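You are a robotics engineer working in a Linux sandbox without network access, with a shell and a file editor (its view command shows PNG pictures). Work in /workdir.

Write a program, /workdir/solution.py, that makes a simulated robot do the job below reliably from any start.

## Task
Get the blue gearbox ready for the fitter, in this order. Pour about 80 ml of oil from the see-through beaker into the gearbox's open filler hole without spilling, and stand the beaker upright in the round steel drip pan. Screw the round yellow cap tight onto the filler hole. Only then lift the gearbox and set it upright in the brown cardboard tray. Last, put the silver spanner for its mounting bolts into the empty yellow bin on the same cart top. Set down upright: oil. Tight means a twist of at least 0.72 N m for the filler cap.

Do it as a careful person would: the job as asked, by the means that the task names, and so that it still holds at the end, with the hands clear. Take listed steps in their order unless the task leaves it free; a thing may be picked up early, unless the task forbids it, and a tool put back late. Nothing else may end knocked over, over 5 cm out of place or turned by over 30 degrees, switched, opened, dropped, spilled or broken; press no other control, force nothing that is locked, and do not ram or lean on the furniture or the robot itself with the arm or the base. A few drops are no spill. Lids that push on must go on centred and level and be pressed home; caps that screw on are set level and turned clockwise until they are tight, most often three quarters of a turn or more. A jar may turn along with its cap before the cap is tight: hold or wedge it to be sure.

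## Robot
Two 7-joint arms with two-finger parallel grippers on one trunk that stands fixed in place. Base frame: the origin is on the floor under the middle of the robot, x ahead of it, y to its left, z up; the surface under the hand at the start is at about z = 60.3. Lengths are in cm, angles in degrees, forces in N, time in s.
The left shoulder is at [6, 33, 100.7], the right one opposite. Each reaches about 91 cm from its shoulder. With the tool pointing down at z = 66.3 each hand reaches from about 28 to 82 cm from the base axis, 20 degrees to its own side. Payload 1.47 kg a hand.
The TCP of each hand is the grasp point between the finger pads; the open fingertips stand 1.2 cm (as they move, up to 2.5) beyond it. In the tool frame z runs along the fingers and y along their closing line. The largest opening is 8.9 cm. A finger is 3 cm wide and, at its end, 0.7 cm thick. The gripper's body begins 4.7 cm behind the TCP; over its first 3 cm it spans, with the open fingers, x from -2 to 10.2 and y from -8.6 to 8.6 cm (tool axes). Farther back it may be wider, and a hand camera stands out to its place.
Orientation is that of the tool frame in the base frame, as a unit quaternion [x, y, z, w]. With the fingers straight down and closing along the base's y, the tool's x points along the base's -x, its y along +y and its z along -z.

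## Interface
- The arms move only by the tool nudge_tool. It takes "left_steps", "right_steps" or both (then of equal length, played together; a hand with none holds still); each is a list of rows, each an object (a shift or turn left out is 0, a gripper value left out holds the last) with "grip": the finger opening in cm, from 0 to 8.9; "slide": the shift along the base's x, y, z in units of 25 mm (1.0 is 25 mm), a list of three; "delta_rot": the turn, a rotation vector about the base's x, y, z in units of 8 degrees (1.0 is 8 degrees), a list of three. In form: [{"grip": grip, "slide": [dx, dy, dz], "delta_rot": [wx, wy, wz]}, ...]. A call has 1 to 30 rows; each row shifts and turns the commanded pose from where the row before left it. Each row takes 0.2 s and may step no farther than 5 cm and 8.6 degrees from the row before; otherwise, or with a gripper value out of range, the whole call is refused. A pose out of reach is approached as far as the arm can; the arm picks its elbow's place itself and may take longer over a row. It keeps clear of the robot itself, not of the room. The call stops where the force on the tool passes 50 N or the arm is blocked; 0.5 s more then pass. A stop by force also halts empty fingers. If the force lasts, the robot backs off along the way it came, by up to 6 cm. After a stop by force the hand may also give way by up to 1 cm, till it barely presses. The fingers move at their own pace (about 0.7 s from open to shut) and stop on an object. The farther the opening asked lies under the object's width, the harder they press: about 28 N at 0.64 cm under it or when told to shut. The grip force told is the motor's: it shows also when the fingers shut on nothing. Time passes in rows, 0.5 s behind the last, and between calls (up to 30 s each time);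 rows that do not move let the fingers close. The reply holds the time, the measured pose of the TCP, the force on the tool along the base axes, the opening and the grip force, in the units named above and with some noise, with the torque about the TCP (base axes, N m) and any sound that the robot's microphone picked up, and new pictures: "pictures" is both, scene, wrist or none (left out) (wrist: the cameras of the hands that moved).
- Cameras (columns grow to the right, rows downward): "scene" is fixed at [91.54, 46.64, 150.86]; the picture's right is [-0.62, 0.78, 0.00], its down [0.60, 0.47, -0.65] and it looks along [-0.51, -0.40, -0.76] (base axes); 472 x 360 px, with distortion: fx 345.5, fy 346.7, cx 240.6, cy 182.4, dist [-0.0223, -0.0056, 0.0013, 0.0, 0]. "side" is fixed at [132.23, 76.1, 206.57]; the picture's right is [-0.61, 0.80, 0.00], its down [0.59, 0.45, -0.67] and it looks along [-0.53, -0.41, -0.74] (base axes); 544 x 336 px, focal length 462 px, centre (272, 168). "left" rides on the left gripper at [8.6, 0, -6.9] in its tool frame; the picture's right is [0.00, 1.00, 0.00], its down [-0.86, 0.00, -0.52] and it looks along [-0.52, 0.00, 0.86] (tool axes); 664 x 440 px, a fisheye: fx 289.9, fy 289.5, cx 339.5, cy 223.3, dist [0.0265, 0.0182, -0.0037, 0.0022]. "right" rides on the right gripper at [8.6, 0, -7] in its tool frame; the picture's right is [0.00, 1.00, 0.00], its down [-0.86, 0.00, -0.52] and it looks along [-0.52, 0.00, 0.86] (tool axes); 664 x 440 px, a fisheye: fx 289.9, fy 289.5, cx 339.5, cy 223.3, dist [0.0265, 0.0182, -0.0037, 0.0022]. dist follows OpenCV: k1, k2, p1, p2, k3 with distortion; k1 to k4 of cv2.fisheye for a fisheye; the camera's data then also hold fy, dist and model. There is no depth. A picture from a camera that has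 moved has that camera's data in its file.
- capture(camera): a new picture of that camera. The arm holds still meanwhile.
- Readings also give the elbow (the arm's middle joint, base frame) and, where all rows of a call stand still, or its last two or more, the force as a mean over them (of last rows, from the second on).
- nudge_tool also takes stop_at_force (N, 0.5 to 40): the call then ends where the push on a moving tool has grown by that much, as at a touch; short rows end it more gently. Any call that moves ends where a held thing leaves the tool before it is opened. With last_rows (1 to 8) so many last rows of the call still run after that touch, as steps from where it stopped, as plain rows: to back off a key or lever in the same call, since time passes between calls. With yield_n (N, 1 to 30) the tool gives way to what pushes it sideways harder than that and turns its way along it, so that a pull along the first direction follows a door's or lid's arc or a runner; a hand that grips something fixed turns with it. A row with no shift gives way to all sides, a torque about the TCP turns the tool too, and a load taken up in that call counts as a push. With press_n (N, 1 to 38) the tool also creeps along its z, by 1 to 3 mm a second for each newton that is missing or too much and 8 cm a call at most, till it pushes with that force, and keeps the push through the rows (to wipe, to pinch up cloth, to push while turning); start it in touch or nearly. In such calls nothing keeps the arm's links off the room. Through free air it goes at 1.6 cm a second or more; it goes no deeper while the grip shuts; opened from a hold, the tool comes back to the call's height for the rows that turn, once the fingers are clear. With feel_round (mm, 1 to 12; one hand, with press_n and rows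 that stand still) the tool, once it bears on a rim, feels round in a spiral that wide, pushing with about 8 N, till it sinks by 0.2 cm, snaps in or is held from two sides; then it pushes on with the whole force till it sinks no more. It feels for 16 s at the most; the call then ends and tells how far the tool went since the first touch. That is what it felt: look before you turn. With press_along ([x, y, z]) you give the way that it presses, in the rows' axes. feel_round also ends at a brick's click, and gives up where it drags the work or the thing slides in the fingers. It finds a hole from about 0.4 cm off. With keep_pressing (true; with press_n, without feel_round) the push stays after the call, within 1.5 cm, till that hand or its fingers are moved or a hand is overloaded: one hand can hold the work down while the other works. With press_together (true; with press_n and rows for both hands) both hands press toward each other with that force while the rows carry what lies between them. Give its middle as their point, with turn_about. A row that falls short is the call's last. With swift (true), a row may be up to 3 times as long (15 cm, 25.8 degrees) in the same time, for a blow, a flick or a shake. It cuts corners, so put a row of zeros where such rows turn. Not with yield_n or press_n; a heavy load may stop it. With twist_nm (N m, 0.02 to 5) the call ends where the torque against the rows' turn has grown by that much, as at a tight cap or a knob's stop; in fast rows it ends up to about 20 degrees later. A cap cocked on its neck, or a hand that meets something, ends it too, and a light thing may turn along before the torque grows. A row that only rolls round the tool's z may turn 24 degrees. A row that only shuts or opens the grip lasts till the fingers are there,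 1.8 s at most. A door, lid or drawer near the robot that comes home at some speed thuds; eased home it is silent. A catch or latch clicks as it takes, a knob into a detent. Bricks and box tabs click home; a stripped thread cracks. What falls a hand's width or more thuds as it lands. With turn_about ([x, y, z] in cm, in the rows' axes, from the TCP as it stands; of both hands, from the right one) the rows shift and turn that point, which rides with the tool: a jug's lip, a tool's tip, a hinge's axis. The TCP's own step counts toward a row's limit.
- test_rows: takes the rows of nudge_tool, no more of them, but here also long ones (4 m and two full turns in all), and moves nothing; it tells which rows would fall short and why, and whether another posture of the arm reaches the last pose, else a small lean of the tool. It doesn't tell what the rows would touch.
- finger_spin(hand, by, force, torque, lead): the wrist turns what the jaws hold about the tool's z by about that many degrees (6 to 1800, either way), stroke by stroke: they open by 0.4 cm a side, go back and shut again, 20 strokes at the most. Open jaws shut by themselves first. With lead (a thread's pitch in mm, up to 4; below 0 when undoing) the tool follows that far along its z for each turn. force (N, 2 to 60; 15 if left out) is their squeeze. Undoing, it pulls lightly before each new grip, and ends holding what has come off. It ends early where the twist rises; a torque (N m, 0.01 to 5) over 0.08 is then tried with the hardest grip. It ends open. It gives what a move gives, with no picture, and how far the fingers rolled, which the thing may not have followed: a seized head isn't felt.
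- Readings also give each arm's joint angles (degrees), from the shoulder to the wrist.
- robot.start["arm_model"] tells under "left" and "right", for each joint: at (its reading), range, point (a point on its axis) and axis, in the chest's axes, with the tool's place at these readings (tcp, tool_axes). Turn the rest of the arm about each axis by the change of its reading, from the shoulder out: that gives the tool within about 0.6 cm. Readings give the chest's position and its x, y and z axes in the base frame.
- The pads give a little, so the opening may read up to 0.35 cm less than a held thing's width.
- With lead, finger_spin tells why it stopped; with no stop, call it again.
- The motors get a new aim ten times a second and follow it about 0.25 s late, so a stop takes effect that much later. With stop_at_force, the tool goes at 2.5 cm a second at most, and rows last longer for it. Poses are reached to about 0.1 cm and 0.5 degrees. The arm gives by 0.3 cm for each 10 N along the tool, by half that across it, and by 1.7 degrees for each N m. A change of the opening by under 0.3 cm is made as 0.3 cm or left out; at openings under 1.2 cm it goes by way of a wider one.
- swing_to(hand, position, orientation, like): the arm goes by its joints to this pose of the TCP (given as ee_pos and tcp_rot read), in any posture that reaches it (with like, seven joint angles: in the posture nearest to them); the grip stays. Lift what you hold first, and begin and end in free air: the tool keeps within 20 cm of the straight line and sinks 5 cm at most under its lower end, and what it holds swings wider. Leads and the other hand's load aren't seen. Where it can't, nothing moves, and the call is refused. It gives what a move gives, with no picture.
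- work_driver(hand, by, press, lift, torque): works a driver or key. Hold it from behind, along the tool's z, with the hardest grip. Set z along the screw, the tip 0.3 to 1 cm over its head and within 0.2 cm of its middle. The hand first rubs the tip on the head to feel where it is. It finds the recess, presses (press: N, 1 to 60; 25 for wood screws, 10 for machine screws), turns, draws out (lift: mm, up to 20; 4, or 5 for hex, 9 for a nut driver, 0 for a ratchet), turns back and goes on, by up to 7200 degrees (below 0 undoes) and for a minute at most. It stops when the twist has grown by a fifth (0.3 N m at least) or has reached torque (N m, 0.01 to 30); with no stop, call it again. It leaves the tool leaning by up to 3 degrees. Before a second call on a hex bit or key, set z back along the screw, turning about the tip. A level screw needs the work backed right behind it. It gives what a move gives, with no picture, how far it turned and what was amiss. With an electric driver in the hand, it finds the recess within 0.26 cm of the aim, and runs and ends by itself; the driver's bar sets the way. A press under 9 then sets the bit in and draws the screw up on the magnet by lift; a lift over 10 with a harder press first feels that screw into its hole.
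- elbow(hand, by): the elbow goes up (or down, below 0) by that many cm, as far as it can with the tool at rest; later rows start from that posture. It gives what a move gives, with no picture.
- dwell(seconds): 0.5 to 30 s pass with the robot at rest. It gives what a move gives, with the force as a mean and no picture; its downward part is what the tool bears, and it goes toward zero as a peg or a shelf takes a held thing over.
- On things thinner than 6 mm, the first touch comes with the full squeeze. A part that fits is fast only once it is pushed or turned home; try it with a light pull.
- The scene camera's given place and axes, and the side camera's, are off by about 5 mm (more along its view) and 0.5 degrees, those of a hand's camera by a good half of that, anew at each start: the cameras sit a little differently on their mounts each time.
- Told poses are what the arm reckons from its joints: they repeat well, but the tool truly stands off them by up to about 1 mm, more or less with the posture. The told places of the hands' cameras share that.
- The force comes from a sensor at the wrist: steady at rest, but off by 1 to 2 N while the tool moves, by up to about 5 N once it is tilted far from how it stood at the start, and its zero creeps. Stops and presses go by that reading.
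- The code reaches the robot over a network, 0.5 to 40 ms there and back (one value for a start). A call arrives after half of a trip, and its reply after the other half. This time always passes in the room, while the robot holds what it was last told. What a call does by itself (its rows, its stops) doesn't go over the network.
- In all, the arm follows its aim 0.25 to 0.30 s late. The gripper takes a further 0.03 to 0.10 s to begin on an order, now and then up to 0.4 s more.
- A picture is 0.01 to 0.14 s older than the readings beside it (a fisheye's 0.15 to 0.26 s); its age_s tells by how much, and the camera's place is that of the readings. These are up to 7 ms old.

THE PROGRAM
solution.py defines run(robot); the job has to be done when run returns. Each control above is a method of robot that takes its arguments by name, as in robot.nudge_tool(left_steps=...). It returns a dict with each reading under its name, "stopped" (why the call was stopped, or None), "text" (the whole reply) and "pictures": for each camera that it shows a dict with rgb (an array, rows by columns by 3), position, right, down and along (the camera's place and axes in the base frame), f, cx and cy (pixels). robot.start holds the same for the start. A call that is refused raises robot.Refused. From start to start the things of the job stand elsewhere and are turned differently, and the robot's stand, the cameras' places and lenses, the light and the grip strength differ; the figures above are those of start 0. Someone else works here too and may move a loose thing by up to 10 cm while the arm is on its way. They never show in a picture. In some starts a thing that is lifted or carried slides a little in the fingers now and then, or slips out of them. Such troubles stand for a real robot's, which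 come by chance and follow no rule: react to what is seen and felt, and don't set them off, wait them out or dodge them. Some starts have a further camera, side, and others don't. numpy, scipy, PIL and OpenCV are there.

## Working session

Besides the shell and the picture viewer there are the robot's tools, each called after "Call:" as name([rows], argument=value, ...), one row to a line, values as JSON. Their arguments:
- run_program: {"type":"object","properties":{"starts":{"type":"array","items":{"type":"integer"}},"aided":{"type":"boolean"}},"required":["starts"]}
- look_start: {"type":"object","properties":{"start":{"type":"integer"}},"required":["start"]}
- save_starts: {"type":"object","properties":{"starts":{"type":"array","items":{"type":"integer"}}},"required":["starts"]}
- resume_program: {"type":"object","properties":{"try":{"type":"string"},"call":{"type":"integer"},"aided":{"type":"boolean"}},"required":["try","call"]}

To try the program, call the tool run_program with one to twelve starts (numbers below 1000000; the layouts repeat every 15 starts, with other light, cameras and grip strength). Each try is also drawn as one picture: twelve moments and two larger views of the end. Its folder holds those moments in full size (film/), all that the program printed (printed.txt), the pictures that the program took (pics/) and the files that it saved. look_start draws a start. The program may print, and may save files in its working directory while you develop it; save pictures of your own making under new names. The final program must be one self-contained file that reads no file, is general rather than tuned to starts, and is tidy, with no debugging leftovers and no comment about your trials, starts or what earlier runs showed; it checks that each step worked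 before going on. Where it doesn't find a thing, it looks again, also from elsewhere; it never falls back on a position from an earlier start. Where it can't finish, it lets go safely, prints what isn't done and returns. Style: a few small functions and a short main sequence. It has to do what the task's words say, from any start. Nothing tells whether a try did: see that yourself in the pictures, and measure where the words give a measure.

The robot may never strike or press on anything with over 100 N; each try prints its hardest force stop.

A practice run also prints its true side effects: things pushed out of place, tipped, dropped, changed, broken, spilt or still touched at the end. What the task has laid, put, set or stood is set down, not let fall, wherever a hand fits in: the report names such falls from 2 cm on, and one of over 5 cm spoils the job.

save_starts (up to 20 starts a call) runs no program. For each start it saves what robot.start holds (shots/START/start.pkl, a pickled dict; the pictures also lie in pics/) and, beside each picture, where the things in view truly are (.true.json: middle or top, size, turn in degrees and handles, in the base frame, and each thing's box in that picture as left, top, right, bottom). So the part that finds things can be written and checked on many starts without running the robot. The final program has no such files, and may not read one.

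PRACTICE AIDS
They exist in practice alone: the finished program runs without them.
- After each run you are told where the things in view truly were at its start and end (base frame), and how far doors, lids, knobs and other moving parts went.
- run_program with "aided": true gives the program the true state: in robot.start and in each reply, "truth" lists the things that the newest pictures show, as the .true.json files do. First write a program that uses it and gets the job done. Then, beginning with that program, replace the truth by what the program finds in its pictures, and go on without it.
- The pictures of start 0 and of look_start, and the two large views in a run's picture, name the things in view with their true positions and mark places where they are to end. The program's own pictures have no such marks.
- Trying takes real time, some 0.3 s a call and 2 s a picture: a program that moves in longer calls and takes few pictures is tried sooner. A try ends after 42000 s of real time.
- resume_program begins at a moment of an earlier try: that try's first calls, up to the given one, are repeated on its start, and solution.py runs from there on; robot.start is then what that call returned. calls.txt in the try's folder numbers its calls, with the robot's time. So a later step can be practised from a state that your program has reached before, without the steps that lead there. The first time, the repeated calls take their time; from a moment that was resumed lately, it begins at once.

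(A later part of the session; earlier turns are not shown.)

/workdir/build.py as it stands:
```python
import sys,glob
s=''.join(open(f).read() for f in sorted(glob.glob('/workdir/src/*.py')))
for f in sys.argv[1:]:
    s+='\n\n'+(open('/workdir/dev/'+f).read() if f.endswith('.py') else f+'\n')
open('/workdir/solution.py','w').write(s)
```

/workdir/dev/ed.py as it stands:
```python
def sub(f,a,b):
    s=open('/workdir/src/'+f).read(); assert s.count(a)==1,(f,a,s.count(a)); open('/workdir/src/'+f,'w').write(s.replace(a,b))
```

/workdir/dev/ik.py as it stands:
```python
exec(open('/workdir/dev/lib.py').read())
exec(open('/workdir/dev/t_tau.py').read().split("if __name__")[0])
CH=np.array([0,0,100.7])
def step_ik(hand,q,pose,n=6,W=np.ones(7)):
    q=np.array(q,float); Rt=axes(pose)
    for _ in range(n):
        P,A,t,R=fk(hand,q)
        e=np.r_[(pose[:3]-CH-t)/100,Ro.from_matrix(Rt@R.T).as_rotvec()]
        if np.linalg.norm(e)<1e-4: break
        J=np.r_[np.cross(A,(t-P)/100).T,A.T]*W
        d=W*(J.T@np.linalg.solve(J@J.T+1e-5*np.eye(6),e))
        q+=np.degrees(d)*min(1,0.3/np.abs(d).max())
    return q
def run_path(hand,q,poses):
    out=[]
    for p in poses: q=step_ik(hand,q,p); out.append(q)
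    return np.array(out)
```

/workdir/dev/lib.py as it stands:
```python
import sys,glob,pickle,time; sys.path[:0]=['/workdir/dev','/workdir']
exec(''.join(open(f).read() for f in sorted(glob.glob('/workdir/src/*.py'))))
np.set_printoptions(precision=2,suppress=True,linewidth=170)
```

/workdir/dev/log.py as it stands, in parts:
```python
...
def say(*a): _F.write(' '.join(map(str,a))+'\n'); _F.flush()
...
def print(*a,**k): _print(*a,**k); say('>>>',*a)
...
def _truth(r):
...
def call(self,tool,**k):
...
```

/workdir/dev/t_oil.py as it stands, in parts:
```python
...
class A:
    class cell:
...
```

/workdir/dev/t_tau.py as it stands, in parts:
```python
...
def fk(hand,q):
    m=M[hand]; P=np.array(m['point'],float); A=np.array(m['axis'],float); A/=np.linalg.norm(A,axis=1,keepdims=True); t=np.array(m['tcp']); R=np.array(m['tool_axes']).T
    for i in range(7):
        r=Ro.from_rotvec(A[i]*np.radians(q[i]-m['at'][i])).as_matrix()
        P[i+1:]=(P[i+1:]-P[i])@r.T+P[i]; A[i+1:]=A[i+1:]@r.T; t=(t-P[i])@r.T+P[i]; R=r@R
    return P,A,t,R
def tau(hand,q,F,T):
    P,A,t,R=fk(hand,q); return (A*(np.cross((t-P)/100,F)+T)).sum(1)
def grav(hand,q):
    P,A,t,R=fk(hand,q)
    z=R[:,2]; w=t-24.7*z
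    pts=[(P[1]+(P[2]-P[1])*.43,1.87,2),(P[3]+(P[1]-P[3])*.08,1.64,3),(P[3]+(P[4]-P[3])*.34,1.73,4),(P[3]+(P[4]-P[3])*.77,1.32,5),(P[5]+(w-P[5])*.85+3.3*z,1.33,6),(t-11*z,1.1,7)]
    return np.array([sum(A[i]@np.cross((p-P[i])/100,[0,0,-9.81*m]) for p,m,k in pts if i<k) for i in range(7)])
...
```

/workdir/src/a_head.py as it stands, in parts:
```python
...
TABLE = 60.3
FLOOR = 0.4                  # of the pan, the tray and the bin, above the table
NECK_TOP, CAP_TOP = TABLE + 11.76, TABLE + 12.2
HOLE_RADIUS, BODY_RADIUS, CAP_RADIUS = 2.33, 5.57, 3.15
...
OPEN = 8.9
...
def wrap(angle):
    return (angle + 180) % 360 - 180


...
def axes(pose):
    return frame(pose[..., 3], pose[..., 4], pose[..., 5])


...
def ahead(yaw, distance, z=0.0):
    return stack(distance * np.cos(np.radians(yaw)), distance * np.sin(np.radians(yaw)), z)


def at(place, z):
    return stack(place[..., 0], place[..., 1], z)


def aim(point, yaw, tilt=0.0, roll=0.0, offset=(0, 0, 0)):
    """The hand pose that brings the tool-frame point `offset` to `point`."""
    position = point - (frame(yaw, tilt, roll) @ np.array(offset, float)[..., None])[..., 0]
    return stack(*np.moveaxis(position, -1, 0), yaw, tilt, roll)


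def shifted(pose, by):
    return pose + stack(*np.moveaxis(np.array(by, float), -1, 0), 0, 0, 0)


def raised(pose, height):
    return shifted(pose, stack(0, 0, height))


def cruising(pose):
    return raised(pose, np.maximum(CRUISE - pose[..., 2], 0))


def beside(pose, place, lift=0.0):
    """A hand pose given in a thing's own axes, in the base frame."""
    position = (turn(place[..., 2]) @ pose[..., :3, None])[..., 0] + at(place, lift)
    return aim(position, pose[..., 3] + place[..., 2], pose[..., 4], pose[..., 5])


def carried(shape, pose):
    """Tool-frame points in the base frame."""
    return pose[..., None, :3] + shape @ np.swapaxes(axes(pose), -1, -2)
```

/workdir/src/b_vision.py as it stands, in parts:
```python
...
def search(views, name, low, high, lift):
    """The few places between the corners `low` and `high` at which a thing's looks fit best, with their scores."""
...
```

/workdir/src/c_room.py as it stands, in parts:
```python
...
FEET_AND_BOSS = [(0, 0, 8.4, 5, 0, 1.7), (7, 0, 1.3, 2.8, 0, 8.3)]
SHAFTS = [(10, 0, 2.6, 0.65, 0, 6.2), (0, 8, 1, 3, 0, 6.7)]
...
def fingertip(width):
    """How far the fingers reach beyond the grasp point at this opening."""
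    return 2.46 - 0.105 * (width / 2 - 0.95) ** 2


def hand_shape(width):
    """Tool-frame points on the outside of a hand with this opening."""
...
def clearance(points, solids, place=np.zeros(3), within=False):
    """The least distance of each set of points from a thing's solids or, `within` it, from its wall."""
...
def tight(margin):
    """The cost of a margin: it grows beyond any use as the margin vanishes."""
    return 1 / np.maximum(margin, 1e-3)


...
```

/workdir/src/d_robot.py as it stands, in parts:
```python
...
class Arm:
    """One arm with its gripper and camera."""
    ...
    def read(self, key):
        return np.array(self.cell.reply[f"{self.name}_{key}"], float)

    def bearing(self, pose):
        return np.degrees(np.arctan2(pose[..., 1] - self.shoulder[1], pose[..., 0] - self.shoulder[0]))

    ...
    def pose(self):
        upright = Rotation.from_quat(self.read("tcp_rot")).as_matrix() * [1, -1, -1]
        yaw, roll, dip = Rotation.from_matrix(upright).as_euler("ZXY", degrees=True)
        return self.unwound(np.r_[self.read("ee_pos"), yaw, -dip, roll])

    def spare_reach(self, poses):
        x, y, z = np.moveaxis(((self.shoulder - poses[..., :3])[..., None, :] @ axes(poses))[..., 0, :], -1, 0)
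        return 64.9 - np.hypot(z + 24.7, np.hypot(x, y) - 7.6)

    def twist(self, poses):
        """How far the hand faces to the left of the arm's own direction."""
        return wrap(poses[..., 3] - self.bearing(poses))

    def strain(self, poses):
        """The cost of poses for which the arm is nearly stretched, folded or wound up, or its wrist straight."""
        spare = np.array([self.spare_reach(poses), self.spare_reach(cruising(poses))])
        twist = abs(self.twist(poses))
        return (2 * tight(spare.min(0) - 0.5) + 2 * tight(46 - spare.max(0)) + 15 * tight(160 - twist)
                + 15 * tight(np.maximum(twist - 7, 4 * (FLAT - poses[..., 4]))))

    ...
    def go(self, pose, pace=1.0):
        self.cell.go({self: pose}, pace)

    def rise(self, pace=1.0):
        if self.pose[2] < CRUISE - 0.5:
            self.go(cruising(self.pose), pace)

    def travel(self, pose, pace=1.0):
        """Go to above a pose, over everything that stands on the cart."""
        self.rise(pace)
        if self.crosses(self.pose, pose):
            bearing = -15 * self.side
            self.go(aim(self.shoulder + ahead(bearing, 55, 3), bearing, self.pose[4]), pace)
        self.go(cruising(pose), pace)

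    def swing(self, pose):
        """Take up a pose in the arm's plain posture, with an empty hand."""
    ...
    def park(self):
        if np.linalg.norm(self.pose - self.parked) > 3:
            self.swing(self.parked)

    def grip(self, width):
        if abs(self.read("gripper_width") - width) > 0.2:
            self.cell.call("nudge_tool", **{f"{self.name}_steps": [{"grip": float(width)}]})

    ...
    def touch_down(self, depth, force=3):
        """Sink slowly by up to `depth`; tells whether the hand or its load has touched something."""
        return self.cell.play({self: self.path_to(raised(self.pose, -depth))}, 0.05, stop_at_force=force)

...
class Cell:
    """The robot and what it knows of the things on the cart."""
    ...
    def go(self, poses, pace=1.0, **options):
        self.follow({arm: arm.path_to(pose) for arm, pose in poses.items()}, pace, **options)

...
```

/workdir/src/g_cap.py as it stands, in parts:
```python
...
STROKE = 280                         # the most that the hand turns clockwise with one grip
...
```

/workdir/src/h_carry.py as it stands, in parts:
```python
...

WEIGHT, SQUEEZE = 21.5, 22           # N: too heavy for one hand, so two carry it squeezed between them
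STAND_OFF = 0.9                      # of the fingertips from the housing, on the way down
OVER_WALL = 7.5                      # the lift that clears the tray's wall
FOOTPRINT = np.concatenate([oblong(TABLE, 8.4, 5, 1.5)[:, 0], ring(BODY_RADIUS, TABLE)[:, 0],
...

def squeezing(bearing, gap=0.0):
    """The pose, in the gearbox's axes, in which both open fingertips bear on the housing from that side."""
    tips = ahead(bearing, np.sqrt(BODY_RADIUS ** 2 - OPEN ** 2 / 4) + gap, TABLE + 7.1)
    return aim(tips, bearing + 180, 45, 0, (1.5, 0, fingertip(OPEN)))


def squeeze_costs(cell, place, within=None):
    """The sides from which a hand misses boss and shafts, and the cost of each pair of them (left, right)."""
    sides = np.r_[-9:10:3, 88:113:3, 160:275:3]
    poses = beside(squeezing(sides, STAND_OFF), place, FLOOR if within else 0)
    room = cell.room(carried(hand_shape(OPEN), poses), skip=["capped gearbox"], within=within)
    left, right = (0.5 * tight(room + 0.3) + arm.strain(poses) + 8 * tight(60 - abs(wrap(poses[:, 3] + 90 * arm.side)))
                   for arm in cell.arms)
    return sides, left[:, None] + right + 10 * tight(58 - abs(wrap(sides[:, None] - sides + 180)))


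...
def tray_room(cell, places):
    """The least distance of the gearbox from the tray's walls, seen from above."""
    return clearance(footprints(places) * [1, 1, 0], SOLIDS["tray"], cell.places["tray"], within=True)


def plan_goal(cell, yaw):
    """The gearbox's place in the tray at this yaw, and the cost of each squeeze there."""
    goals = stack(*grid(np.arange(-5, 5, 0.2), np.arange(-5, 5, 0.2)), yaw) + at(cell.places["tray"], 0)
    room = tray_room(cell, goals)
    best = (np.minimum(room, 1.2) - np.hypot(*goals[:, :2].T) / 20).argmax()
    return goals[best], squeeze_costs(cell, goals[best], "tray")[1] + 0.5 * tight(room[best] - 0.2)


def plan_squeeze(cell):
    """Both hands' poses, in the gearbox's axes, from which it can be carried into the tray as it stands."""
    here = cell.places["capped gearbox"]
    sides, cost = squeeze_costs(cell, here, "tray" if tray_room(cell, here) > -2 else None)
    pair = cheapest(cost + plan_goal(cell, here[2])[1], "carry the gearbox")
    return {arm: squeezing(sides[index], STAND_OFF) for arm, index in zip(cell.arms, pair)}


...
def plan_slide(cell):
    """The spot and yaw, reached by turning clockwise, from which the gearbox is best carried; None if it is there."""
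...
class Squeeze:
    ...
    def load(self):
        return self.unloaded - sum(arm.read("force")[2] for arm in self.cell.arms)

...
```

```bash
cd /workdir && cat > dev/t_err2.py <<'E'
exec(open('/workdir/dev/ik.py').read())
import re
np.set_printoptions(precision=1)
pat=re.compile(r'([LR])\d+ \[([^\]]*)\] F\[([^\]]*)\] T\[([^\]]*)\] w\S+ g\S+ q\[([^\]]*)\]')
rows=[]; X=[];Y=[]
for f in sorted(glob.glob('/workdir/runs/01[578]_*/log.txt')):
    L=open(f).read().split('\n'); ref={}; prev={}
    for i,l in enumerate(L):
        m=pat.findall(l)
        if not m or not l.startswith('#'): continue
        loaded=re.search(r'/move |/press ',l)
        bl=re.search(r'\((\w+) hand\): the arm was blocked',L[i+1])
        for h,p,F,T,q in m:
            hand={'L':'left','R':'right'}[h]; p,F,T,q=(np.array(x.split(),float) for x in (p,F,T,q))
            if not loaded: ref[hand]=p; continue
            e=Ro.from_matrix(axes(p)@axes(ref[hand]).T).as_rotvec()
            if bl: F,T=prev[hand]
            prev[hand]=F,T
            P,A,t,R=fk(hand,q); tq=tau(hand,q,F,T)
            if not bl: X.append(A.T*tq); Y.append(e)
            rows.append((f.split('/')[3],hand,'BLOCK' if bl and bl.group(1)==hand else 'other' if bl else '',p[:3],F,(tq+grav(hand,q))[1],l.split()[0],np.cross(A,t-P).T*tq))
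            if bl: ref[hand]=p
from scipy.optimize import nnls
c,res=nnls(np.concatenate(X),np.concatenate(Y)); print('kp',1/(c+1e-9),'rms deg',np.degrees(res/np.sqrt(3*len(X))))
for cc in (c,1/np.array([1500,1500,1000,1000,1000,800,35])):
    R=sorted([(np.linalg.norm(r[-1]@cc),r[-1]@cc,*r[:-1]) for r in rows],key=lambda r:-r[0])
    for k,r in enumerate(R):
        if k<16 or r[4]=='BLOCK': print(k,'%.2f'%r[0],*r[1:7],'%.1f'%r[7],r[8])
    print()
E
python3 dev/t_err2.py
```

```text
kp [1191.3  824.1  749.7  746.6  400.4  853.5   32.4] rms deg 0.30648947458525344
0 3.76 [ 0.4  3.1 -2.1] 015_start1 left BLOCK [63.4 -0.6 74.8] [  1.5  33.  -16.8] 47.0 #264
1 3.52 [-0.2  2.6 -2.3] 018_start6 left BLOCK [67.4  0.5 74.3] [ -4.6  26.  -18.1] 49.1 #234
2 3.35 [ 0.2  2.8 -1.8] 015_start1 left  [53.9 -0.1 74.4] [  1.5  33.  -16.8] 41.6 #263
3 3.31 [-0.2  2.5 -2.2] 018_start6 left  [58.2 -3.  74.2] [ -4.6  26.  -18.1] 45.5 #233
4 3.24 [ 0.2 -2.5 -2. ] 018_start5 right BLOCK [73.6 -0.5 74.6] [  6.2 -22.3 -17.3] 50.1 #235
5 3.18 [-0.1  2.6 -1.9] 018_start0 left  [68.4  5.  71. ] [ -0.3  25.9 -15.9] 48.4 #254
6 3.18 [-0.2  2.5 -1.9] 018_start0 left  [68.5  4.8 68.7] [  0.3  25.3 -16.1] 48.8 #255
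7 3.16 [ 0.   2.2 -2.2] 017_start2 left other [74.1 -5.7 74. ] [-13.4  29.1  -8.7] 50.4 #148
8 3.16 [-0.1  2.5 -1.9] 018_start0 left  [68.7  4.9 74.3] [ -0.1  25.8 -16.2] 48.0 #248
9 3.14 [-0.1  2.5 -1.9] 018_start0 left  [68.6  4.8 73.6] [ -0.2  25.3 -16.5] 48.2 #253
10 3.04 [ 0.3 -2.5 -1.7] 018_start5 right  [65.4 -0.5 74.4] [  6.2 -22.3 -17.3] 44.9 #234
11 2.98 [ 0.1  2.  -2.2] 015_start10 left BLOCK [ 59.  -16.4  73.9] [-10.7  29.6  -9.3] 47.4 #397
12 2.98 [ 0.2 -2.7 -1.2] 017_start2 right BLOCK [ 75.8 -15.   74.2] [ 13.7 -28.5 -13.4] 44.5 #148
13 2.97 [-0.1  2.2 -2. ] 017_start2 left  [64.4 -6.3 74.4] [-13.4  29.1  -8.7] 45.3 #145
14 2.95 [ 0.   2.4 -1.7] 015_start1 left  [44.3 -0.2 74.4] [  0.9  33.5 -16.3] 36.6 #262
15 2.92 [ 0.4 -2.8 -0.8] 017_start2 right  [ 66.  -15.5  74.6] [ 13.7 -28.5 -13.4] 38.5 #145
31 2.73 [ 0.   1.5 -2.3] 018_start10 left BLOCK [ 68.6 -21.   71. ] [-9.8 22.  -9.6] 52.4 #270
168 2.01 [ 0.3  1.2 -1.6] 018_start10 left BLOCK [ 68.6 -21.6  74.2] [-3.2 23.3 -8.1] 47.9 #313

0 2.71 [ 0.4  2.3 -1.3] 015_start1 left BLOCK [63.4 -0.6 74.8] [  1.5  33.  -16.8] 47.0 #264
1 2.46 [-0.   2.  -1.4] 018_start6 left BLOCK [67.4  0.5 74.3] [ -4.6  26.  -18.1] 49.1 #234
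2 2.44 [ 0.3  2.1 -1.1] 015_start1 left  [53.9 -0.1 74.4] [  1.5  33.  -16.8] 41.6 #263
3 2.32 [-0.   1.9 -1.4] 018_start6 left  [58.2 -3.  74.2] [ -4.6  26.  -18.1] 45.5 #233
4 2.29 [ 0.3 -1.9 -1.2] 018_start5 right BLOCK [73.6 -0.5 74.6] [  6.2 -22.3 -17.3] 50.1 #235
5 2.25 [ 0.5 -2.1 -0.5] 017_start2 right  [ 66.  -15.5  74.6] [ 13.7 -28.5 -13.4] 38.5 #145
6 2.21 [ 0.3 -2.1 -0.7] 017_start2 right BLOCK [ 75.8 -15.   74.2] [ 13.7 -28.5 -13.4] 44.5 #148
7 2.21 [ 0.4 -1.9 -1. ] 018_start5 right  [65.4 -0.5 74.4] [  6.2 -22.3 -17.3] 44.9 #234
8 2.20 [ 0.1  1.9 -1.1] 018_start0 left  [68.4  5.  71. ] [ -0.3  25.9 -15.9] 48.4 #254
9 2.20 [ 0.   1.9 -1.1] 018_start0 left  [68.5  4.8 68.7] [  0.3  25.3 -16.1] 48.8 #255
10 2.19 [ 0.1  1.9 -1.1] 018_start0 left  [68.7  4.9 74.3] [ -0.1  25.8 -16.2] 48.0 #248
11 2.18 [ 0.4 -2.1 -0.6] 015_start1 right other [63.4 -9.4 74.8] [ -1.  -32.   -4.5] 35.9 #264
12 2.17 [ 0.1  1.8 -1.1] 018_start0 left  [68.6  4.8 73.6] [ -0.2  25.3 -16.5] 48.2 #253
13 2.15 [ 0.2  1.8 -1.1] 015_start1 left  [44.3 -0.2 74.4] [  0.9  33.5 -16.3] 36.6 #262
14 2.14 [ 0.1  1.6 -1.4] 017_start2 left other [74.1 -5.7 74. ] [-13.4  29.1  -8.7] 50.4 #148
15 2.13 [ 0.6 -1.9 -0.8] 018_start5 right  [72.  -0.9 68.8] [ 13.3 -21.8 -16.3] 44.3 #287
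26 2.02 [ 0.2  1.5 -1.4] 015_start10 left BLOCK [ 59.  -16.4  73.9] [-10.7  29.6  -9.3] 47.4 #397
96 1.76 [ 0.1  1.  -1.4] 018_start10 left BLOCK [ 68.6 -21.   71. ] [-9.8 22.  -9.6] 52.4 #270
188 1.37 [ 0.3  0.9 -1. ] 018_start10 left BLOCK [ 68.6 -21.6  74.2] [-3.2 23.3 -8.1] 47.9 #313
```

```bash
cd /workdir && python3 - <<'E'
import sys; sys.path.insert(0,'dev')
from ed import sub
sub('h_carry.py','WEIGHT, SQUEEZE = 21.5, 22 ','WEIGHT, SQUEEZE = 21.5, 19 ')
sub('h_carry.py','''def squeezing(bearing, gap=0.0):
    """The pose, in the gearbox's axes, in which both open fingertips bear on the housing from that side."""
    tips = ahead(bearing, np.sqrt(BODY_RADIUS ** 2 - OPEN ** 2 / 4) + gap, TABLE + 7.1)
    return aim(tips, bearing + 180, 45, 0, (1.5, 0, fingertip(OPEN)))
''','''def squeezing(arm, side):
    """The pose, in the gearbox's axes, from which both open fingertips close in on the housing from that side.

    The hand leans back toward the robot to spare the shoulder. On the heavy side, at the boss, it bears higher,
    which evens out the load.
    """
    spread = OPEN / 2 * np.cos(np.radians(LEAN_BACK))
    height = TABLE + 6.2 + 0.55 * np.cos(np.radians(side - 15))
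    tips = ahead(side, np.sqrt(BODY_RADIUS ** 2 - spread ** 2) + STAND_OFF, height)
    return aim(tips, side + 180, 45, LEAN_BACK * arm.side, (1.5, 0, fingertip(OPEN)))
''')
sub('h_carry.py','OVER_WALL = 7.5 ','LEAN_BACK = 12\nOVER_WALL = 7.5 ')
sub('h_carry.py','''    poses = beside(squeezing(sides, STAND_OFF), place, FLOOR if within else 0)
    room = cell.room(carried(hand_shape(OPEN), poses), skip=["capped gearbox"], within=within)
    left, right = (0.5 * tight(room + 0.3) + arm.strain(poses) + 8 * tight(60 - abs(wrap(poses[:, 3] + 90 * arm.side)))
                   for arm in cell.arms)
    return sides, left[:, None] + right + 10 * tight(58 - abs(wrap(sides[:, None] - sides + 180)))
''','''    def cost(arm):
        poses = beside(squeezing(arm, sides), place, FLOOR if within else 0)
        room = cell.room(carried(hand_shape(OPEN), poses), skip=["capped gearbox"], within=within)
        return (0.5 * tight(room + 0.3) + arm.strain(poses) + 6 * tight(arm.spare_reach(poses) - 0.5)
                + 8 * tight(60 - abs(wrap(poses[:, 3] + 90 * arm.side))))

    sides = np.r_[-9:10:3, 88:113:3, 160:275:3]
    return sides, cost(cell.left)[:, None] + cost(cell.right) + 10 * tight(58 - abs(wrap(sides[:, None] - sides + 180)))
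''')
sub('h_carry.py','''(left, right)."""
    sides = np.r_[-9:10:3, 88:113:3, 160:275:3]
''','''(left, right)."""
''')
sub('h_carry.py','squeezing(sides[index], STAND_OFF)','squeezing(arm, sides[index])')
E
cat > dev/t_swivel.py <<'E'
exec(open('/workdir/dev/ik.py').read())
T=pickle.load(open('/workdir/dev/truths.pkl','rb'))
class R: start={'chest position':[0,0,100.7]}
Arm.grip=lambda s,w:None
np.set_printoptions(precision=0)
LEAN_BACK=float(sys.argv[1]); KP=np.array([1191,824,750,747,400,850,32.])
for n,t in T.items():
    c=Cell(R); c.places={k:np.array(v) for k,v in t.items()}; c.places['bin'][2]+=90
    c.places['beaker']=c.places['pan']; c.places['capped gearbox']=c.places.pop('gearbox'); del c.places['cap']
    try:
      for i in range(3):
        r=plan_slide(c)
        if r is None: break
        c.places['capped gearbox']=at(r,max(r[2],c.places['capped gearbox'][2]-STROKE))
      h=c.places['capped gearbox']; g,cc=plan_goal(c,h[2]); G={a.name:p for a,p in plan_squeeze(c).items()}
    except Failed as e: print(n,e); continue
    tc={k:beside(p,g) for k,p in G.items()}
    u0=G['right'][:2]-G['left'][:2]; u0/=np.linalg.norm(u0); d=9*u0[0]+2.6*u0[1]+SQUEEZE/3.35*(G['left'][2]-G['right'][2])
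    s=f'{n} {g} {tray_room(c,g):.1f} c{cc.min():.1f} R-L {d:.0f}'
    for a in c.arms:
        p=G[a.name]; u=tc[a.name][:2]-tc['right' if a.side>0 else 'left'][:2]; u/=np.linalg.norm(u)
        p0=cruising(beside(p,h)); s+=f' || {tc[a.name][3]%360-360*(a.side>0):.0f} sp{a.spare_reach(tc[a.name]):.1f} own{clearance(carried(hand_shape(OPEN),shifted(p,ahead(p[3],STAND_OFF))),FEET_AND_BOSS+SHAFTS):.1f} tr{c.room(carried(hand_shape(OPEN),raised(tc[a.name],FLOOR)),skip=["capped gearbox"],within="tray"):.1f}'
        F=np.r_[SQUEEZE*u-[3*a.side,0],-10.75+a.side*d/2-2.5]
        for sw in (-30,15):
            like=[-a.side*a.bearing(p0)-25-sw*.6,20,sw,125,90,30,a.side*a.twist(p0)*1.3]
            q=step_ik(a.name,like,p0,60)
            path=np.concatenate([np.linspace(p0,beside(p,h),8),np.linspace(beside(p,h),beside(p,h,7.5),4),np.linspace(beside(p,h,7.5),beside(p,g,7.5),14),np.linspace(beside(p,g,7.5),beside(p,g,.4),4)])
            Q=run_path(a.name,q,path)
            tq=np.array([abs(tau(a.name,x,F,np.zeros(3))+grav(a.name,x)) for x in Q[8:]]).max(0)
            P,A,t_,_=fk(a.name,Q[-1]); e=np.linalg.norm(np.cross(A,t_-P).T@(tau(a.name,Q[-1],F,np.zeros(3))/KP))
            s+=f' | q3 {q[2]:.0f} q6 {Q[:,5].min():.0f} j2 {tq[1]:.0f} e{e:.1f}'
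    print(s)
E
export OMP_NUM_THREADS=1; python3 dev/t_swivel.py 12 > /tmp/a & python3 dev/t_swivel.py 0 > /tmp/b; wait; cat /tmp/a; echo; cat /tmp/b
```

```text
0 [  69.   -0. -275.] 1.2 c4.0 R-L -3 || -89 sp9.5 own0.8 tr1.8 | q3 -16 q6 27 j2 47 e2.7 | q3 22 q6 24 j2 46 e2.5 || 89 sp9.2 own0.8 tr0.9 | q3 -19 q6 38 j2 43 e2.4 | q3 19 q6 32 j2 41 e2.2
1 [74. -5. 87.] 1.0 c5.3 R-L -3 || -84 sp5.1 own0.5 tr2.2 | q3 -16 q6 28 j2 50 e2.9 | q3 22 q6 24 j2 49 e2.6 || 76 sp9.0 own1.0 tr1.0 | q3 -16 q6 27 j2 44 e2.4 | q3 22 q6 25 j2 42 e2.3
2 [  78.  -11. -265.] 1.0 c9.5 R-L -3 || -76 sp1.9 own0.5 tr1.4 | q3 -16 q6 19 j2 53 e3.1 | q3 21 q6 11 j2 53 e2.8 || 75 sp6.7 own0.5 tr2.0 | q3 -17 q6 34 j2 44 e2.4 | q3 20 q6 29 j2 42 e2.2
3 [62.  0. -1.] 1.2 c4.2 R-L -1 || -93 sp14.6 own0.7 tr2.3 | q3 -18 q6 33 j2 43 e2.4 | q3 19 q6 33 j2 40 e2.2 || 87 sp16.3 own1.2 tr0.0 | q3 -15 q6 23 j2 40 e2.3 | q3 22 q6 28 j2 38 e2.2
4 [ 71.  -5. -90.] 1.3 c4.9 R-L 3 || -86 sp7.3 own0.8 tr0.5 | q3 -15 q6 25 j2 47 e2.6 | q3 22 q6 23 j2 46 e2.4 || 90 sp8.4 own1.1 tr1.3 | q3 -19 q6 39 j2 45 e2.5 | q3 19 q6 35 j2 43 e2.3
5 [77. -0. 80.] 0.9 c11.9 R-L -3 || -91 sp1.4 own0.5 tr1.8 | q3 -17 q6 39 j2 50 e2.7 | q3 20 q6 26 j2 49 e2.4 || 66 sp8.1 own1.0 tr1.1 | q3 -15 q6 20 j2 46 e2.6 | q3 23 q6 14 j2 44 e2.3
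6 [79. -1. 10.] 0.9 c7.9 R-L -1 || -61 sp7.0 own0.9 tr0.2 | q3 -22 q6 9 j2 50 e3.0 | q3 2 q6 4 j2 50 e2.9 || 77 sp3.8 own1.0 tr0.2 | q3 -17 q6 37 j2 46 e2.5 | q3 20 q6 26 j2 45 e2.2
7 [  74.  -10. -437.] 1.3 c7.3 R-L 3 || -76 sp5.3 own0.8 tr0.5 | q3 -15 q6 18 j2 50 e2.8 | q3 23 q6 16 j2 49 e2.5 || 94 sp3.8 own0.5 tr0.3 | q3 -19 q6 44 j2 46 e2.3 | q3 19 q6 33 j2 44 e2.2
8 [ 76.  -5. -90.] 1.3 c8.0 R-L 3 || -83 sp3.2 own0.8 tr0.1 | q3 -17 q6 19 j2 49 e2.7 | q3 21 q6 9 j2 49 e2.5 || 84 sp5.3 own0.8 tr0.7 | q3 -21 q6 48 j2 47 e2.6 | q3 17 q6 34 j2 45 e2.3
9 [  70.  -16. -267.] 1.2 c4.5 R-L -3 || -78 sp6.5 own0.5 tr2.8 | q3 -16 q6 29 j2 51 e3.0 | q3 22 q6 14 j2 50 e2.7 || 85 sp11.0 own0.9 tr2.0 | q3 -16 q6 30 j2 40 e2.1 | q3 22 q6 25 j2 38 e2.0
10 [ 72. -25.   4.] 1.3 c10.8 R-L -1 || -64 sp1.7 own0.5 tr1.0 | q3 -18 q6 11 j2 54 e3.1 | q3 15 q6 -40 j2 51 e2.0 || 77 sp10.8 own1.1 tr0.3 | q3 -16 q6 32 j2 39 e2.0 | q3 21 q6 29 j2 38 e2.0
11 [ 71.  -7. -88.] 1.0 c5.4 R-L 3 || -90 sp5.4 own0.8 tr0.4 | q3 -16 q6 23 j2 48 e2.6 | q3 22 q6 17 j2 47 e2.4 || 92 sp7.6 own1.1 tr2.8 | q3 -22 q6 48 j2 45 e2.4 | q3 16 q6 37 j2 42 e2.2
12 there is no room to line the gearbox up
13 [  74.    4. -360.] 1.3 c5.4 R-L -1 || -80 sp8.1 own1.4 tr1.6 | q3 -16 q6 25 j2 47 e2.7 | q3 22 q6 21 j2 45 e2.5 || 73 sp8.0 own1.1 tr0.3 | q3 -15 q6 25 j2 46 e2.7 | q3 22 q6 18 j2 44 e2.4
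14 [  74.    4. -447.] 1.2 c6.2 R-L 3 || -83 sp7.2 own0.8 tr0.4 | q3 -16 q6 22 j2 46 e2.6 | q3 22 q6 17 j2 45 e2.4 || 87 sp4.8 own0.8 tr0.6 | q3 -19 q6 43 j2 48 e2.7 | q3 18 q6 30 j2 46 e2.4

0 [  69.    0. -264.] 1.0 c4.3 R-L -3 || -84 sp8.9 own1.7 tr1.4 | q3 -16 q6 32 j2 47 e2.6 | q3 21 q6 26 j2 45 e2.4 || 82 sp9.2 own1.0 tr1.8 | q3 -19 q6 41 j2 43 e2.3 | q3 18 q6 33 j2 41 e2.2
1 [74. -5. 87.] 1.0 c7.5 R-L -3 || -84 sp2.5 own0.5 tr3.1 | q3 -17 q6 37 j2 51 e2.8 | q3 21 q6 27 j2 50 e2.5 || 73 sp7.5 own1.0 tr1.8 | q3 -17 q6 33 j2 44 e2.4 | q3 21 q6 29 j2 43 e2.2
2 there is no room to line the gearbox up
3 [62.  0. -1.] 1.2 c4.6 R-L -1 || -93 sp11.8 own0.6 tr3.2 | q3 -20 q6 43 j2 44 e2.3 | q3 18 q6 34 j2 42 e2.2 || 93 sp11.7 own0.4 tr0.1 | q3 -18 q6 39 j2 42 e2.2 | q3 19 q6 32 j2 40 e2.1
4 [ 71.  -5. -90.] 1.3 c5.9 R-L 3 || -86 sp4.7 own1.8 tr0.5 | q3 -17 q6 34 j2 48 e2.5 | q3 21 q6 27 j2 47 e2.3 || 84 sp7.6 own0.9 tr0.8 | q3 -19 q6 42 j2 45 e2.4 | q3 18 q6 34 j2 43 e2.3
5 there is no room to line the gearbox up
6 [79. -1. 10.] 0.9 c13.5 R-L -1 || -58 sp6.1 own0.5 tr0.3 | q3 -17 q6 14 j2 50 e3.0 | q3 20 q6 5 j2 50 e2.7 || 74 sp2.3 own2.0 tr-0.2 | q3 -18 q6 44 j2 47 e2.4 | q3 19 q6 30 j2 45 e2.1
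7 [  75.  -11. -448.] 1.0 c8.1 R-L 3 || -69 sp4.0 own1.8 tr0.5 | q3 -15 q6 20 j2 50 e2.7 | q3 23 q6 18 j2 49 e2.5 || 83 sp4.1 own0.5 tr0.4 | q3 -19 q6 42 j2 46 e2.4 | q3 19 q6 32 j2 44 e2.2
8 [  76.   -6. -101.] 0.9 c12.2 R-L 3 || -76 sp2.4 own1.8 tr-0.2 | q3 -16 q6 21 j2 49 e2.7 | q3 22 q6 11 j2 49 e2.4 || 73 sp5.8 own0.9 tr0.5 | q3 -21 q6 46 j2 47 e2.6 | q3 17 q6 33 j2 45 e2.4
9 [  69.  -16. -256.] 1.0 c5.0 R-L -3 || -73 sp6.0 own1.3 tr3.4 | q3 -17 q6 33 j2 52 e3.0 | q3 21 q6 19 j2 50 e2.7 || 84 sp8.7 own0.4 tr2.0 | q3 -17 q6 39 j2 40 e2.0 | q3 20 q6 27 j2 39 e1.9
10 there is no room to line the gearbox up
11 [ 71.  -7. -88.] 1.0 c7.0 R-L 3 || -87 sp3.7 own1.8 tr0.1 | q3 -16 q6 30 j2 48 e2.6 | q3 22 q6 21 j2 47 e2.3 || 83 sp7.9 own0.5 tr1.8 | q3 -22 q6 48 j2 45 e2.4 | q3 16 q6 36 j2 42 e2.2
12 there is no room to line the gearbox up
13 [  74.    5. -371.] 0.9 c8.1 R-L -0 || -79 sp5.5 own0.5 tr1.3 | q3 -16 q6 29 j2 48 e2.6 | q3 22 q6 25 j2 47 e2.4 || 80 sp3.5 own0.7 tr0.1 | q3 -19 q6 39 j2 48 e2.6 | q3 19 q6 31 j2 46 e2.3
14 [  74.    4. -458.] 1.0 c6.8 R-L 3 || -79 sp5.3 own1.8 tr0.5 | q3 -16 q6 28 j2 47 e2.5 | q3 22 q6 20 j2 46 e2.3 || 76 sp5.0 own0.9 tr0.6 | q3 -19 q6 41 j2 49 e2.7 | q3 18 q6 30 j2 47 e2.5
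```

```bash
cd /workdir && cat dev/base2.py; cat > dev/x4.py <<'E'
def trial(robot):
    cell=Cell(robot); _truth(robot.start); g=TRUTH['gearbox']; a=cell.left
    cell.right.park(); a.swing(aim(np.array([47,27,95.]),0))
    b=a.bearing(g); grasp=aim(at(g,NECK_TOP+0.3),b)
    a.travel(grasp); a.go(grasp,.3); a.grip(0)
    r=np.hypot(*(g[:2]-a.shoulder[:2]))
    a.go(shifted(a.pose,ahead(b,70.5-r)),.2)
    def step(dz,n=3,**k):
        cell.call('nudge_tool',left_steps=[{'slide':[0,0,dz/2.5]}]+[{}]*n,**k); return cell.reply['stopped']
    z0=a.pose[2]; tot=0
    for i in range(14):
        s=step(.3); tot+=.3; say('  PULL cmd %.1f meas %.2f'%(tot,a.pose[2]-z0),a.read('force'),a.read('joint angles'))
        if s or a.pose[2]-z0>.5: break
    if not s: step(-tot)
    a.grip(8); a.rise(); a.grip(0)
    spot=aim(np.array([60,-5,TABLE+3.2]),a.bearing(np.array([60,-5])))
    a.travel(spot); a.go(spot,.4); a.touch_down(2,2); z0=a.pose[2]; tot=0
    for i in range(16):
        s=step(-.3); tot+=.3; say('  PUSH cmd %.1f meas %.2f'%(tot,a.pose[2]-z0),a.read('force'),a.read('joint angles'))
        if s or a.read('force')[2]>35: break
    if not s: step(tot)
    for f in (15,20,24,27,30,33):
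        cell.call('nudge_tool',left_steps=[{'slide':[0,0,0]}]*10,press_n=f); say('  PRESS',f,a.read('force'))
        if cell.reply['stopped']: break
        cell.call('nudge_tool',left_steps=[{'slide':[0.02,0,0]}]*4,press_n=f); say('  PRESS moving',f,a.read('force'))
        if cell.reply['stopped']: break
    a.go(raised(a.pose,10))
E
python3 build.py log.py x4.py; python3 - <<'E'
import pickle
print(pickle.load(open('/workdir/dev/truths.pkl','rb'))[12])
E
```

```text
def setup(robot):
    cell=Cell(robot); _truth(robot.start)
    cell.places={k:v.copy() for k,v in TRUTH.items()}
    for k in ('cap','beaker','pan'):
        if k in cell.places: cell.places[k][2]=0
    for a in cell.arms: a.swing(a.parked)
    return cell
def use_truth():
    global relocate,in_place
    def relocate(cell,name,views,lift=0):
        last=cell.places[name]; t=TRUTH[name.replace('capped ','')].copy()
        if not LOOKS[name][0]: t[2]=0
        cell.places[name]=t
        return np.hypot(*(last-t)[:2])>1.5
    def in_place(cell,name,views,lift=0):
        return not relocate(cell,name,views)
{'beaker': array([66.7,  3.5,  9. ]), 'gearbox': array([ 42.34680166, -21.73706128, 179.        ]), 'spanner': array([57.5, 22.4, 76. ]), 'bin': array([ 80.4,  23. , -90. ]), 'cap': array([ 65., -28., -90.]), 'pan': array([39. , 16.8, 12. ]), 'tray': array([ 82., -13., -90.])}
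```

Call:
run_program(starts=[12], aided=true)

```text
start 12: the program ran to its end; ended at 32 s after 15 calls; force stops 0; side effects: gearbox was dragged, not carried; picture: runs/019_start12/film.png
truly, at the start (base frame, cm): oil beaker middle [66.7, 3.5, 66.3], turned 9.0 degrees; worm gearbox middle [40.2, -24.4, 66.2], turned 179.0 degrees; wash beaker top [39.0, 16.8, 60.7], turned 12.0 degrees; kit tray top [82.0, -13.0, 60.7], turned -90.0 degrees; spanner middle [57.5, 22.4, 60.7], turned 76.0 degrees; parts bin middle [80.4, 23.0, 66.8], turned -90.0 degrees; filler cap middle [65.0, -28.0, 61.1], turned -90.0 degrees; cleaning pan middle [39.0, 16.8, 63.3], turned 12.0 degrees
truly, at the end (base frame, cm): oil beaker middle [66.7, 3.5, 66.3], turned 9.0 degrees; worm gearbox middle [41.7, -27.0, 66.2], turned 168.0 degrees; wash beaker top [39.0, 16.8, 60.7], turned 12.0 degrees; kit tray top [82.0, -13.0, 60.7], turned -90.0 degrees; spanner middle [57.5, 22.4, 60.7], turned 76.0 degrees; parts bin middle [80.4, 23.0, 66.8], turned -90.0 degrees; filler cap middle [65.0, -28.0, 61.1], turned -90.0 degrees
truly, parts that move: tool cart first drawer slides from 0 (shut) to 460 (open) mm: 0 at the start, 0 to 0 on the way, 0 at the end
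}, pace)
    ~~~~~~~~~~~~^^^^^^^^^^^^^^^^^^^^
  File "solution.py", line 532, in go
    self.follow({arm: arm.path_to(pose) for arm, pose in poses.items()}, pace, **options)
    ~~~~~~~~~~~^^^^^^^^^^^^^^^^^^^^^^^^^^^^^^^^^^^^^^^^^^^^^^^^^^^^^^^^^^^^^^^^^^^^^^^^^^
  File "solution.py", line 528, in follow
    require(np.linalg.norm(miss[:3]) < 0.8 and abs(wrap(miss[3:])).max() < 3,
    ~~~~~~~^^^^^^^^^^^^^^^^^^^^^^^^^^^^^^^^^^^^^^^^^^^^^^^^^^^^^^^^^^^^^^^^^^
            f"the {arm.name} arm fell short of its aim")
            ^^^^^^^^^^^^^^^^^^^^^^^^^^^^^^^^^^^^^^^^^^^^
  File "solution.py", line 30, in require
    raise Failed(complaint)
<run_path>.Failed: the left arm fell short of its aim

real 57 calls 15 pics 0
```

```bash
cd /workdir && tail -4 runs/019_start12/log.txt | head -1; grep -n "^#1[45]" runs/019_start12/log.txt | cut -c1-250; sed -i 's/    a.go(shifted(a.pose,ahead(b,70.5-r)),.2)/    cell.play({a:a.path_to(shifted(a.pose,ahead(b,71-r)))},.2); p=a.pose; a.grip(8); a.go(aim(a.pose[:3],b),.2); a.grip(0)/' dev/x4.py && python3 build.py log.py x4.py; for s in 7 12; do grep -B3 "fell short" runs/018_start$s/log.txt | cut -c1-260; done
```

```text
    raise Failed(complaint)
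20:#14 t30 r4 trial/grip  | L1 [45.2 -26.0 73.3 -56.6 0.8 0.0] F[0.4 0.1 -0.1] T[-0.01 0.06 0.0] w8.0 g0.2 q[49 68 16 51 -17 62 6]
21:#15 t32 r5 trial/rise  | L5 [45.0 -25.7 85.3 -56.6 -0.0 0.0] F[-0.5 0.3 0.0] T[-0.03 -0.07 0.0] w8.0 g0.0 q[50 60 17 46 -15 76 5]
#205 t395 r51 trial/pack_gearbox/slide_gearbox  | R30 [43.5 -5.4 73.1 -96.6 -0.2 -0.0] F[0.2 0.9 -15.7] T[0.12 -0.04 0.06] w6.33 g27.2 q[80 34 -42 127 42 34 103]
#206 t398 r11 trial/pack_gearbox/slide_gearbox/grip  | R1 [43.6 -5.2 72.8 -96.8 0.2 0.2] F[0.1 0.0 0.2] T[-0.01 0.01 0.01] w8.83 g0.1 q[80 35 -42 126 42 34 104]
#207 t400 r5 trial/pack_gearbox/slide_gearbox/rise  | R5 [43.6 -5.4 87.1 -96.8 0.2 0.2] F[0.2 0.0 0.4] T[-0.01 0.03 0.0] w8.83 g0.0 q[98 14 -63 126 16 49 121]
>>> Could not set the gearbox in the tray: the right arm fell short of its aim
#207 t390 r45 trial/pack_gearbox/slide_gearbox  | R25 [49.8 -12.0 73.0 -119.2 0.1 0.4] F[0.9 0.8 -16.4] T[-0.13 -0.25 0.11] w6.4 g27.5 q[75 41 -49 121 50 40 111]
#208 t392 r13 trial/pack_gearbox/slide_gearbox/grip  | R1 [50.0 -11.6 72.8 -119.3 0.1 1.4] F[-0.3 0.3 -0.3] T[-0.03 -0.04 0.01] w8.88 g0.1 q[76 42 -49 121 50 39 112]
#209 t394 r4 trial/pack_gearbox/slide_gearbox/rise  | R5 [49.8 -12.0 87.0 -119.7 -0.1 0.2] F[-0.3 0.3 -0.1] T[-0.03 -0.04 0.01] w8.88 g0.1 q[91 26 -70 120 30 54 123]
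>>> Could not set the gearbox in the tray: the right arm fell short of its aim
```

Call:
run_program(starts=[12], aided=true)

```text
start 12: the program ran to its end; ended at 90 s after 48 calls; force stops 0; side effects: none; picture: runs/020_start12/film.png
truly, at the start (base frame, cm): oil beaker middle [66.7, 3.5, 66.3], turned 9.0 degrees; worm gearbox middle [40.2, -24.4, 66.2], turned 179.0 degrees; wash beaker top [39.0, 16.8, 60.7], turned 12.0 degrees; kit tray top [82.0, -13.0, 60.7], turned -90.0 degrees; spanner middle [57.5, 22.4, 60.7], turned 76.0 degrees; parts bin middle [80.4, 23.0, 66.8], turned -90.0 degrees; filler cap middle [65.0, -28.0, 61.1], turned -90.0 degrees; cleaning pan middle [39.0, 16.8, 63.3], turned 12.0 degrees
truly, at the end (base frame, cm): oil beaker middle [66.7, 3.5, 66.3], turned 9.0 degrees; worm gearbox middle [41.1, -26.1, 66.2], turned 170.0 degrees; wash beaker top [39.0, 16.8, 60.7], turned 12.0 degrees; kit tray top [82.0, -13.0, 60.7], turned -90.0 degrees; spanner middle [57.5, 22.4, 60.7], turned 76.0 degrees; parts bin middle [80.4, 23.0, 66.8], turned -90.0 degrees; kit tray middle [82.0, -13.0, 62.8], turned -90.0 degrees; filler cap middle [65.0, -28.0, 61.1], turned -90.0 degrees; tool cart first drawer middle [71.2, 2.0, 47.5], slid to 0.0 (shut 0.0, open 46.0); cleaning pan middle [39.0, 16.8, 63.3], turned 12.0 degrees; tool cart second drawer middle [71.2, 2.0, 31.1], slid to 0.0 (shut 0.0, open 46.0)
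truly, parts that move: tool cart first drawer slides from 0 (shut) to 460 (open) mm: 0 at the start, 0 to 0 on the way, 0 at the end; tool cart second drawer slides from 0 (shut) to 460 (open) mm: 0 at the start, 0 to 0 on the way, 0 at the end
}, pace)
    ~~~~~~~~~~~~^^^^^^^^^^^^^^^^^^^^
  File "solution.py", line 532, in go
    self.follow({arm: arm.path_to(pose) for arm, pose in poses.items()}, pace, **options)
    ~~~~~~~~~~~^^^^^^^^^^^^^^^^^^^^^^^^^^^^^^^^^^^^^^^^^^^^^^^^^^^^^^^^^^^^^^^^^^^^^^^^^^
  File "solution.py", line 528, in follow
    require(np.linalg.norm(miss[:3]) < 0.8 and abs(wrap(miss[3:])).max() < 3,
    ~~~~~~~^^^^^^^^^^^^^^^^^^^^^^^^^^^^^^^^^^^^^^^^^^^^^^^^^^^^^^^^^^^^^^^^^^
            f"the {arm.name} arm fell short of its aim")
            ^^^^^^^^^^^^^^^^^^^^^^^^^^^^^^^^^^^^^^^^^^^^
  File "solution.py", line 30, in require
    raise Failed(complaint)
<run_path>.Failed: the left arm fell short of its aim

real 137 calls 48 pics 0
```

```bash
cd /workdir && grep -E "PULL|PUSH|PRESS|NOTE stop" runs/020_start12/log.txt | cut -c1-200; grep "^#4[2-8]" runs/020_start12/log.txt | cut -c1-220;  grep "^#1[0-3]" runs/020_start12/log.txt | cut -c1-220
```

```text
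  PULL cmd 0.3 meas 0.00 [ 4.6 -1.  -1.9] [ 49.2  69.8  15.6  49.  -16.6  62.2   6.2]
  PULL cmd 0.6 meas 0.01 [ 4.1 -1.7 -5.3] [ 49.2  69.8  15.6  48.9 -16.6  62.3   6.2]
  PULL cmd 0.9 meas 0.00 [ 3.2 -1.4 -7.1] [ 49.2  69.5  15.6  49.3 -16.6  62.3   6.3]
  PULL cmd 1.2 meas 0.04 [  0.8   1.6 -16.6] [ 49.1  69.2  15.7  49.9 -16.6  62.2   6. ]
  PULL cmd 1.5 meas 0.05 [  0.6   0.1 -16.5] [ 49.1  69.2  15.7  50.  -16.6  62.2   6.2]
  PULL cmd 1.8 meas 0.13 [  0.9   0.8 -16.7] [ 49.2  69.1  15.7  49.9 -16.6  62.5   6.3]
  PULL cmd 2.1 meas 0.15 [  0.9  -0.9 -17.1] [ 49.2  69.   15.7  50.  -16.6  62.7   6.4]
  PULL cmd 2.4 meas 0.14 [  0.4  -0.7 -17.3] [ 49.1  68.9  15.7  50.1 -16.5  62.9   6.4]
  PULL cmd 2.7 meas 0.14 [  1.1   0.8 -16.9] [ 49.1  68.8  15.7  50.3 -16.5  63.1   6.3]
  PULL cmd 3.0 meas 0.16 [  0.6  -0.4 -17.2] [ 49.1  68.8  15.7  50.2 -16.5  63.4   6.4]
  PULL cmd 3.3 meas 0.18 [  0.9  -0.8 -17.4] [ 49.1  68.6  15.8  50.4 -16.4  63.6   6.4]
   NOTE stopped in row 4 (left hand): the arm was blocked; the commanded pose is now the measured one | stops so far: 1 stopped in row 4 (left hand): the arm was blocked; the commanded pose is now the
  PULL cmd 3.6 meas 0.08 [ 1.5 -0.2 -7.4] [ 49.   68.5  15.6  50.9 -16.3  63.1   6.2]
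   NOTE stopped in row 7 (left hand): the force on the tool changed by as much as was asked; the commanded pose now lies on the row's line, as far along as the tool got | stops so far: 1 stopped in ro
  PUSH cmd 0.3 meas -0.01 [-2.3  2.   5.8] [ 29.5  68.3   8.6  68.2 -11.8  44.2   6. ]
  PUSH cmd 0.6 meas -0.01 [-5.2  4.1 11.2] [ 29.5  68.5   8.6  67.9 -11.8  44.4   6. ]
  PUSH cmd 0.9 meas -0.02 [-7.4  5.8 15.9] [ 29.5  68.7   8.6  67.4 -11.7  44.6   5.9]
  PUSH cmd 1.2 meas -0.02 [-10.    7.1  20.9] [ 29.5  68.8   8.6  67.3 -11.7  44.7   5.9]
  PUSH cmd 1.5 meas -0.02 [-12.4   8.9  25.7] [ 29.5  68.9   8.6  67.  -11.7  44.8   5.9]
  PUSH cmd 1.8 meas -0.02 [-14.3  10.6  30.7] [ 29.5  69.    8.6  66.9 -11.7  44.8   5.9]
  PUSH cmd 2.1 meas -0.03 [-16.8  12.4  35.7] [ 29.6  69.1   8.6  66.6 -11.7  45.    5.9]
  PRESS 15 [-7.4  6.  15.7]
  PRESS moving 15 [-7.6  4.7 15. ]
  PRESS 20 [-9.9  6.7 20.2]
  PRESS moving 20 [-10.5   5.9  20. ]
  PRESS 24 [-12.7   6.6  24.5]
  PRESS moving 24 [-13.    6.4  23.9]
  PRESS 27 [-13.4   7.2  26.7]
  PRESS moving 27 [-14.7   6.7  27. ]
  PRESS 30 [-15.6   7.3  29.4]
  PRESS moving 30 [-16.    6.6  29.4]
  PRESS 33 [-17.2   7.7  32.6]
  PRESS moving 33 [-17.9   6.8  32.5]
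#42 t79 r4 trial  | L10 [60.6 -5.4 62.8 -35.3 0.1 0.0] F[-13.4 7.2 26.7] T[0.18 0.38 0.0] w0.0 g20.4 q[30 70 9 65 -11 46 5]
#43 t80 r2 trial  | L4 [60.7 -5.4 62.8 -35.3 0.1 0.0] F[-14.7 6.7 27.0] T[0.17 0.4 0.0] w0.0 g20.1 q[30 70 9 64 -11 46 5]
#44 t83 r4 trial  | L10 [60.8 -5.4 62.8 -35.2 0.1 0.0] F[-15.6 7.3 29.4] T[0.25 0.44 0.01] w0.0 g19.9 q[30 71 9 64 -11 46 5]
#45 t84 r2 trial  | L4 [61.0 -5.5 62.8 -35.3 0.1 -0.1] F[-16.0 6.6 29.4] T[0.19 0.45 0.01] w0.0 g20.0 q[30 71 9 63 -11 47 5]
#46 t87 r4 trial  | L10 [61.0 -5.5 62.8 -35.3 0.1 -0.1] F[-17.2 7.7 32.6] T[0.24 0.52 0.02] w0.0 g19.7 q[30 71 9 63 -11 47 5]
#47 t88 r2 trial  | L4 [61.1 -5.6 62.8 -35.3 0.1 -0.2] F[-17.9 6.8 32.5] T[0.21 0.49 0.02] w0.0 g20.1 q[30 72 9 62 -11 47 5]
#48 t90 r2 trial  | L4 [61.2 -5.0 70.8 -34.9 0.3 0.3] F[0.5 -0.3 -0.1] T[0.05 0.06 -0.02] w0.0 g19.7 q[28 60 9 70 -11 51 5]
#10 t24 r2 trial/step  | L4 [45.5 -26.0 72.6 -56.2 0.8 0.0] F[4.6 -1.0 -1.9] T[-0.2 0.17 -0.01] w5.4 g28.2 q[49 70 16 49 -17 62 6]
#11 t26 r2 trial/step  | L4 [45.4 -26.0 72.6 -56.2 0.7 0.1] F[4.1 -1.7 -5.3] T[-0.19 -0.02 0.07] w5.4 g27.6 q[49 70 16 49 -17 62 6]
#12 t27 r3 trial/step  | L4 [45.3 -26.0 72.6 -56.2 0.5 0.1] F[3.2 -1.4 -7.1] T[-0.07 -0.13 -0.11] w5.4 g28.0 q[49 70 16 49 -17 62 6]
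#13 t29 r2 trial/step  | L4 [45.2 -26.0 72.6 -56.6 0.5 0.0] F[0.8 1.6 -16.6] T[-0.19 -0.07 -0.16] w5.4 g27.2 q[49 69 16 50 -17 62 6]
```

```bash
cd /workdir && python3 - <<'E'
exec(open('/workdir/dev/ik.py').read())
q=[49.1,68.9,15.7,50.1,-16.5,63,6.4]
print(grav('left',q), tau('left',q,np.array([.8,0,-17.]),np.zeros(3)))
KP=np.array([1191,824,750,747,400,850,32.])
for q,F in (([29.6,69.1,8.6,66.6,-11.7,45,5.9],[-16.8,12.4,35.7]),([29.5,68.8,8.6,67.3,-11.7,44.7,5.9],[-10,7.1,20.9])):
    P,A,t,_=fk('left',q); print(np.cross(A,t-P).T@(tau('left',q,np.array(F),np.zeros(3))/KP))
E
```

```text
[ 0.  37.  -3.4 14.5 -0.1  1.7  0. ] [-0.5 11.7 -1.7  6.6 -0.1  1.2  0. ]
[ 0.8 -0.5  1.5]
[ 0.4 -0.3  0.8]
```

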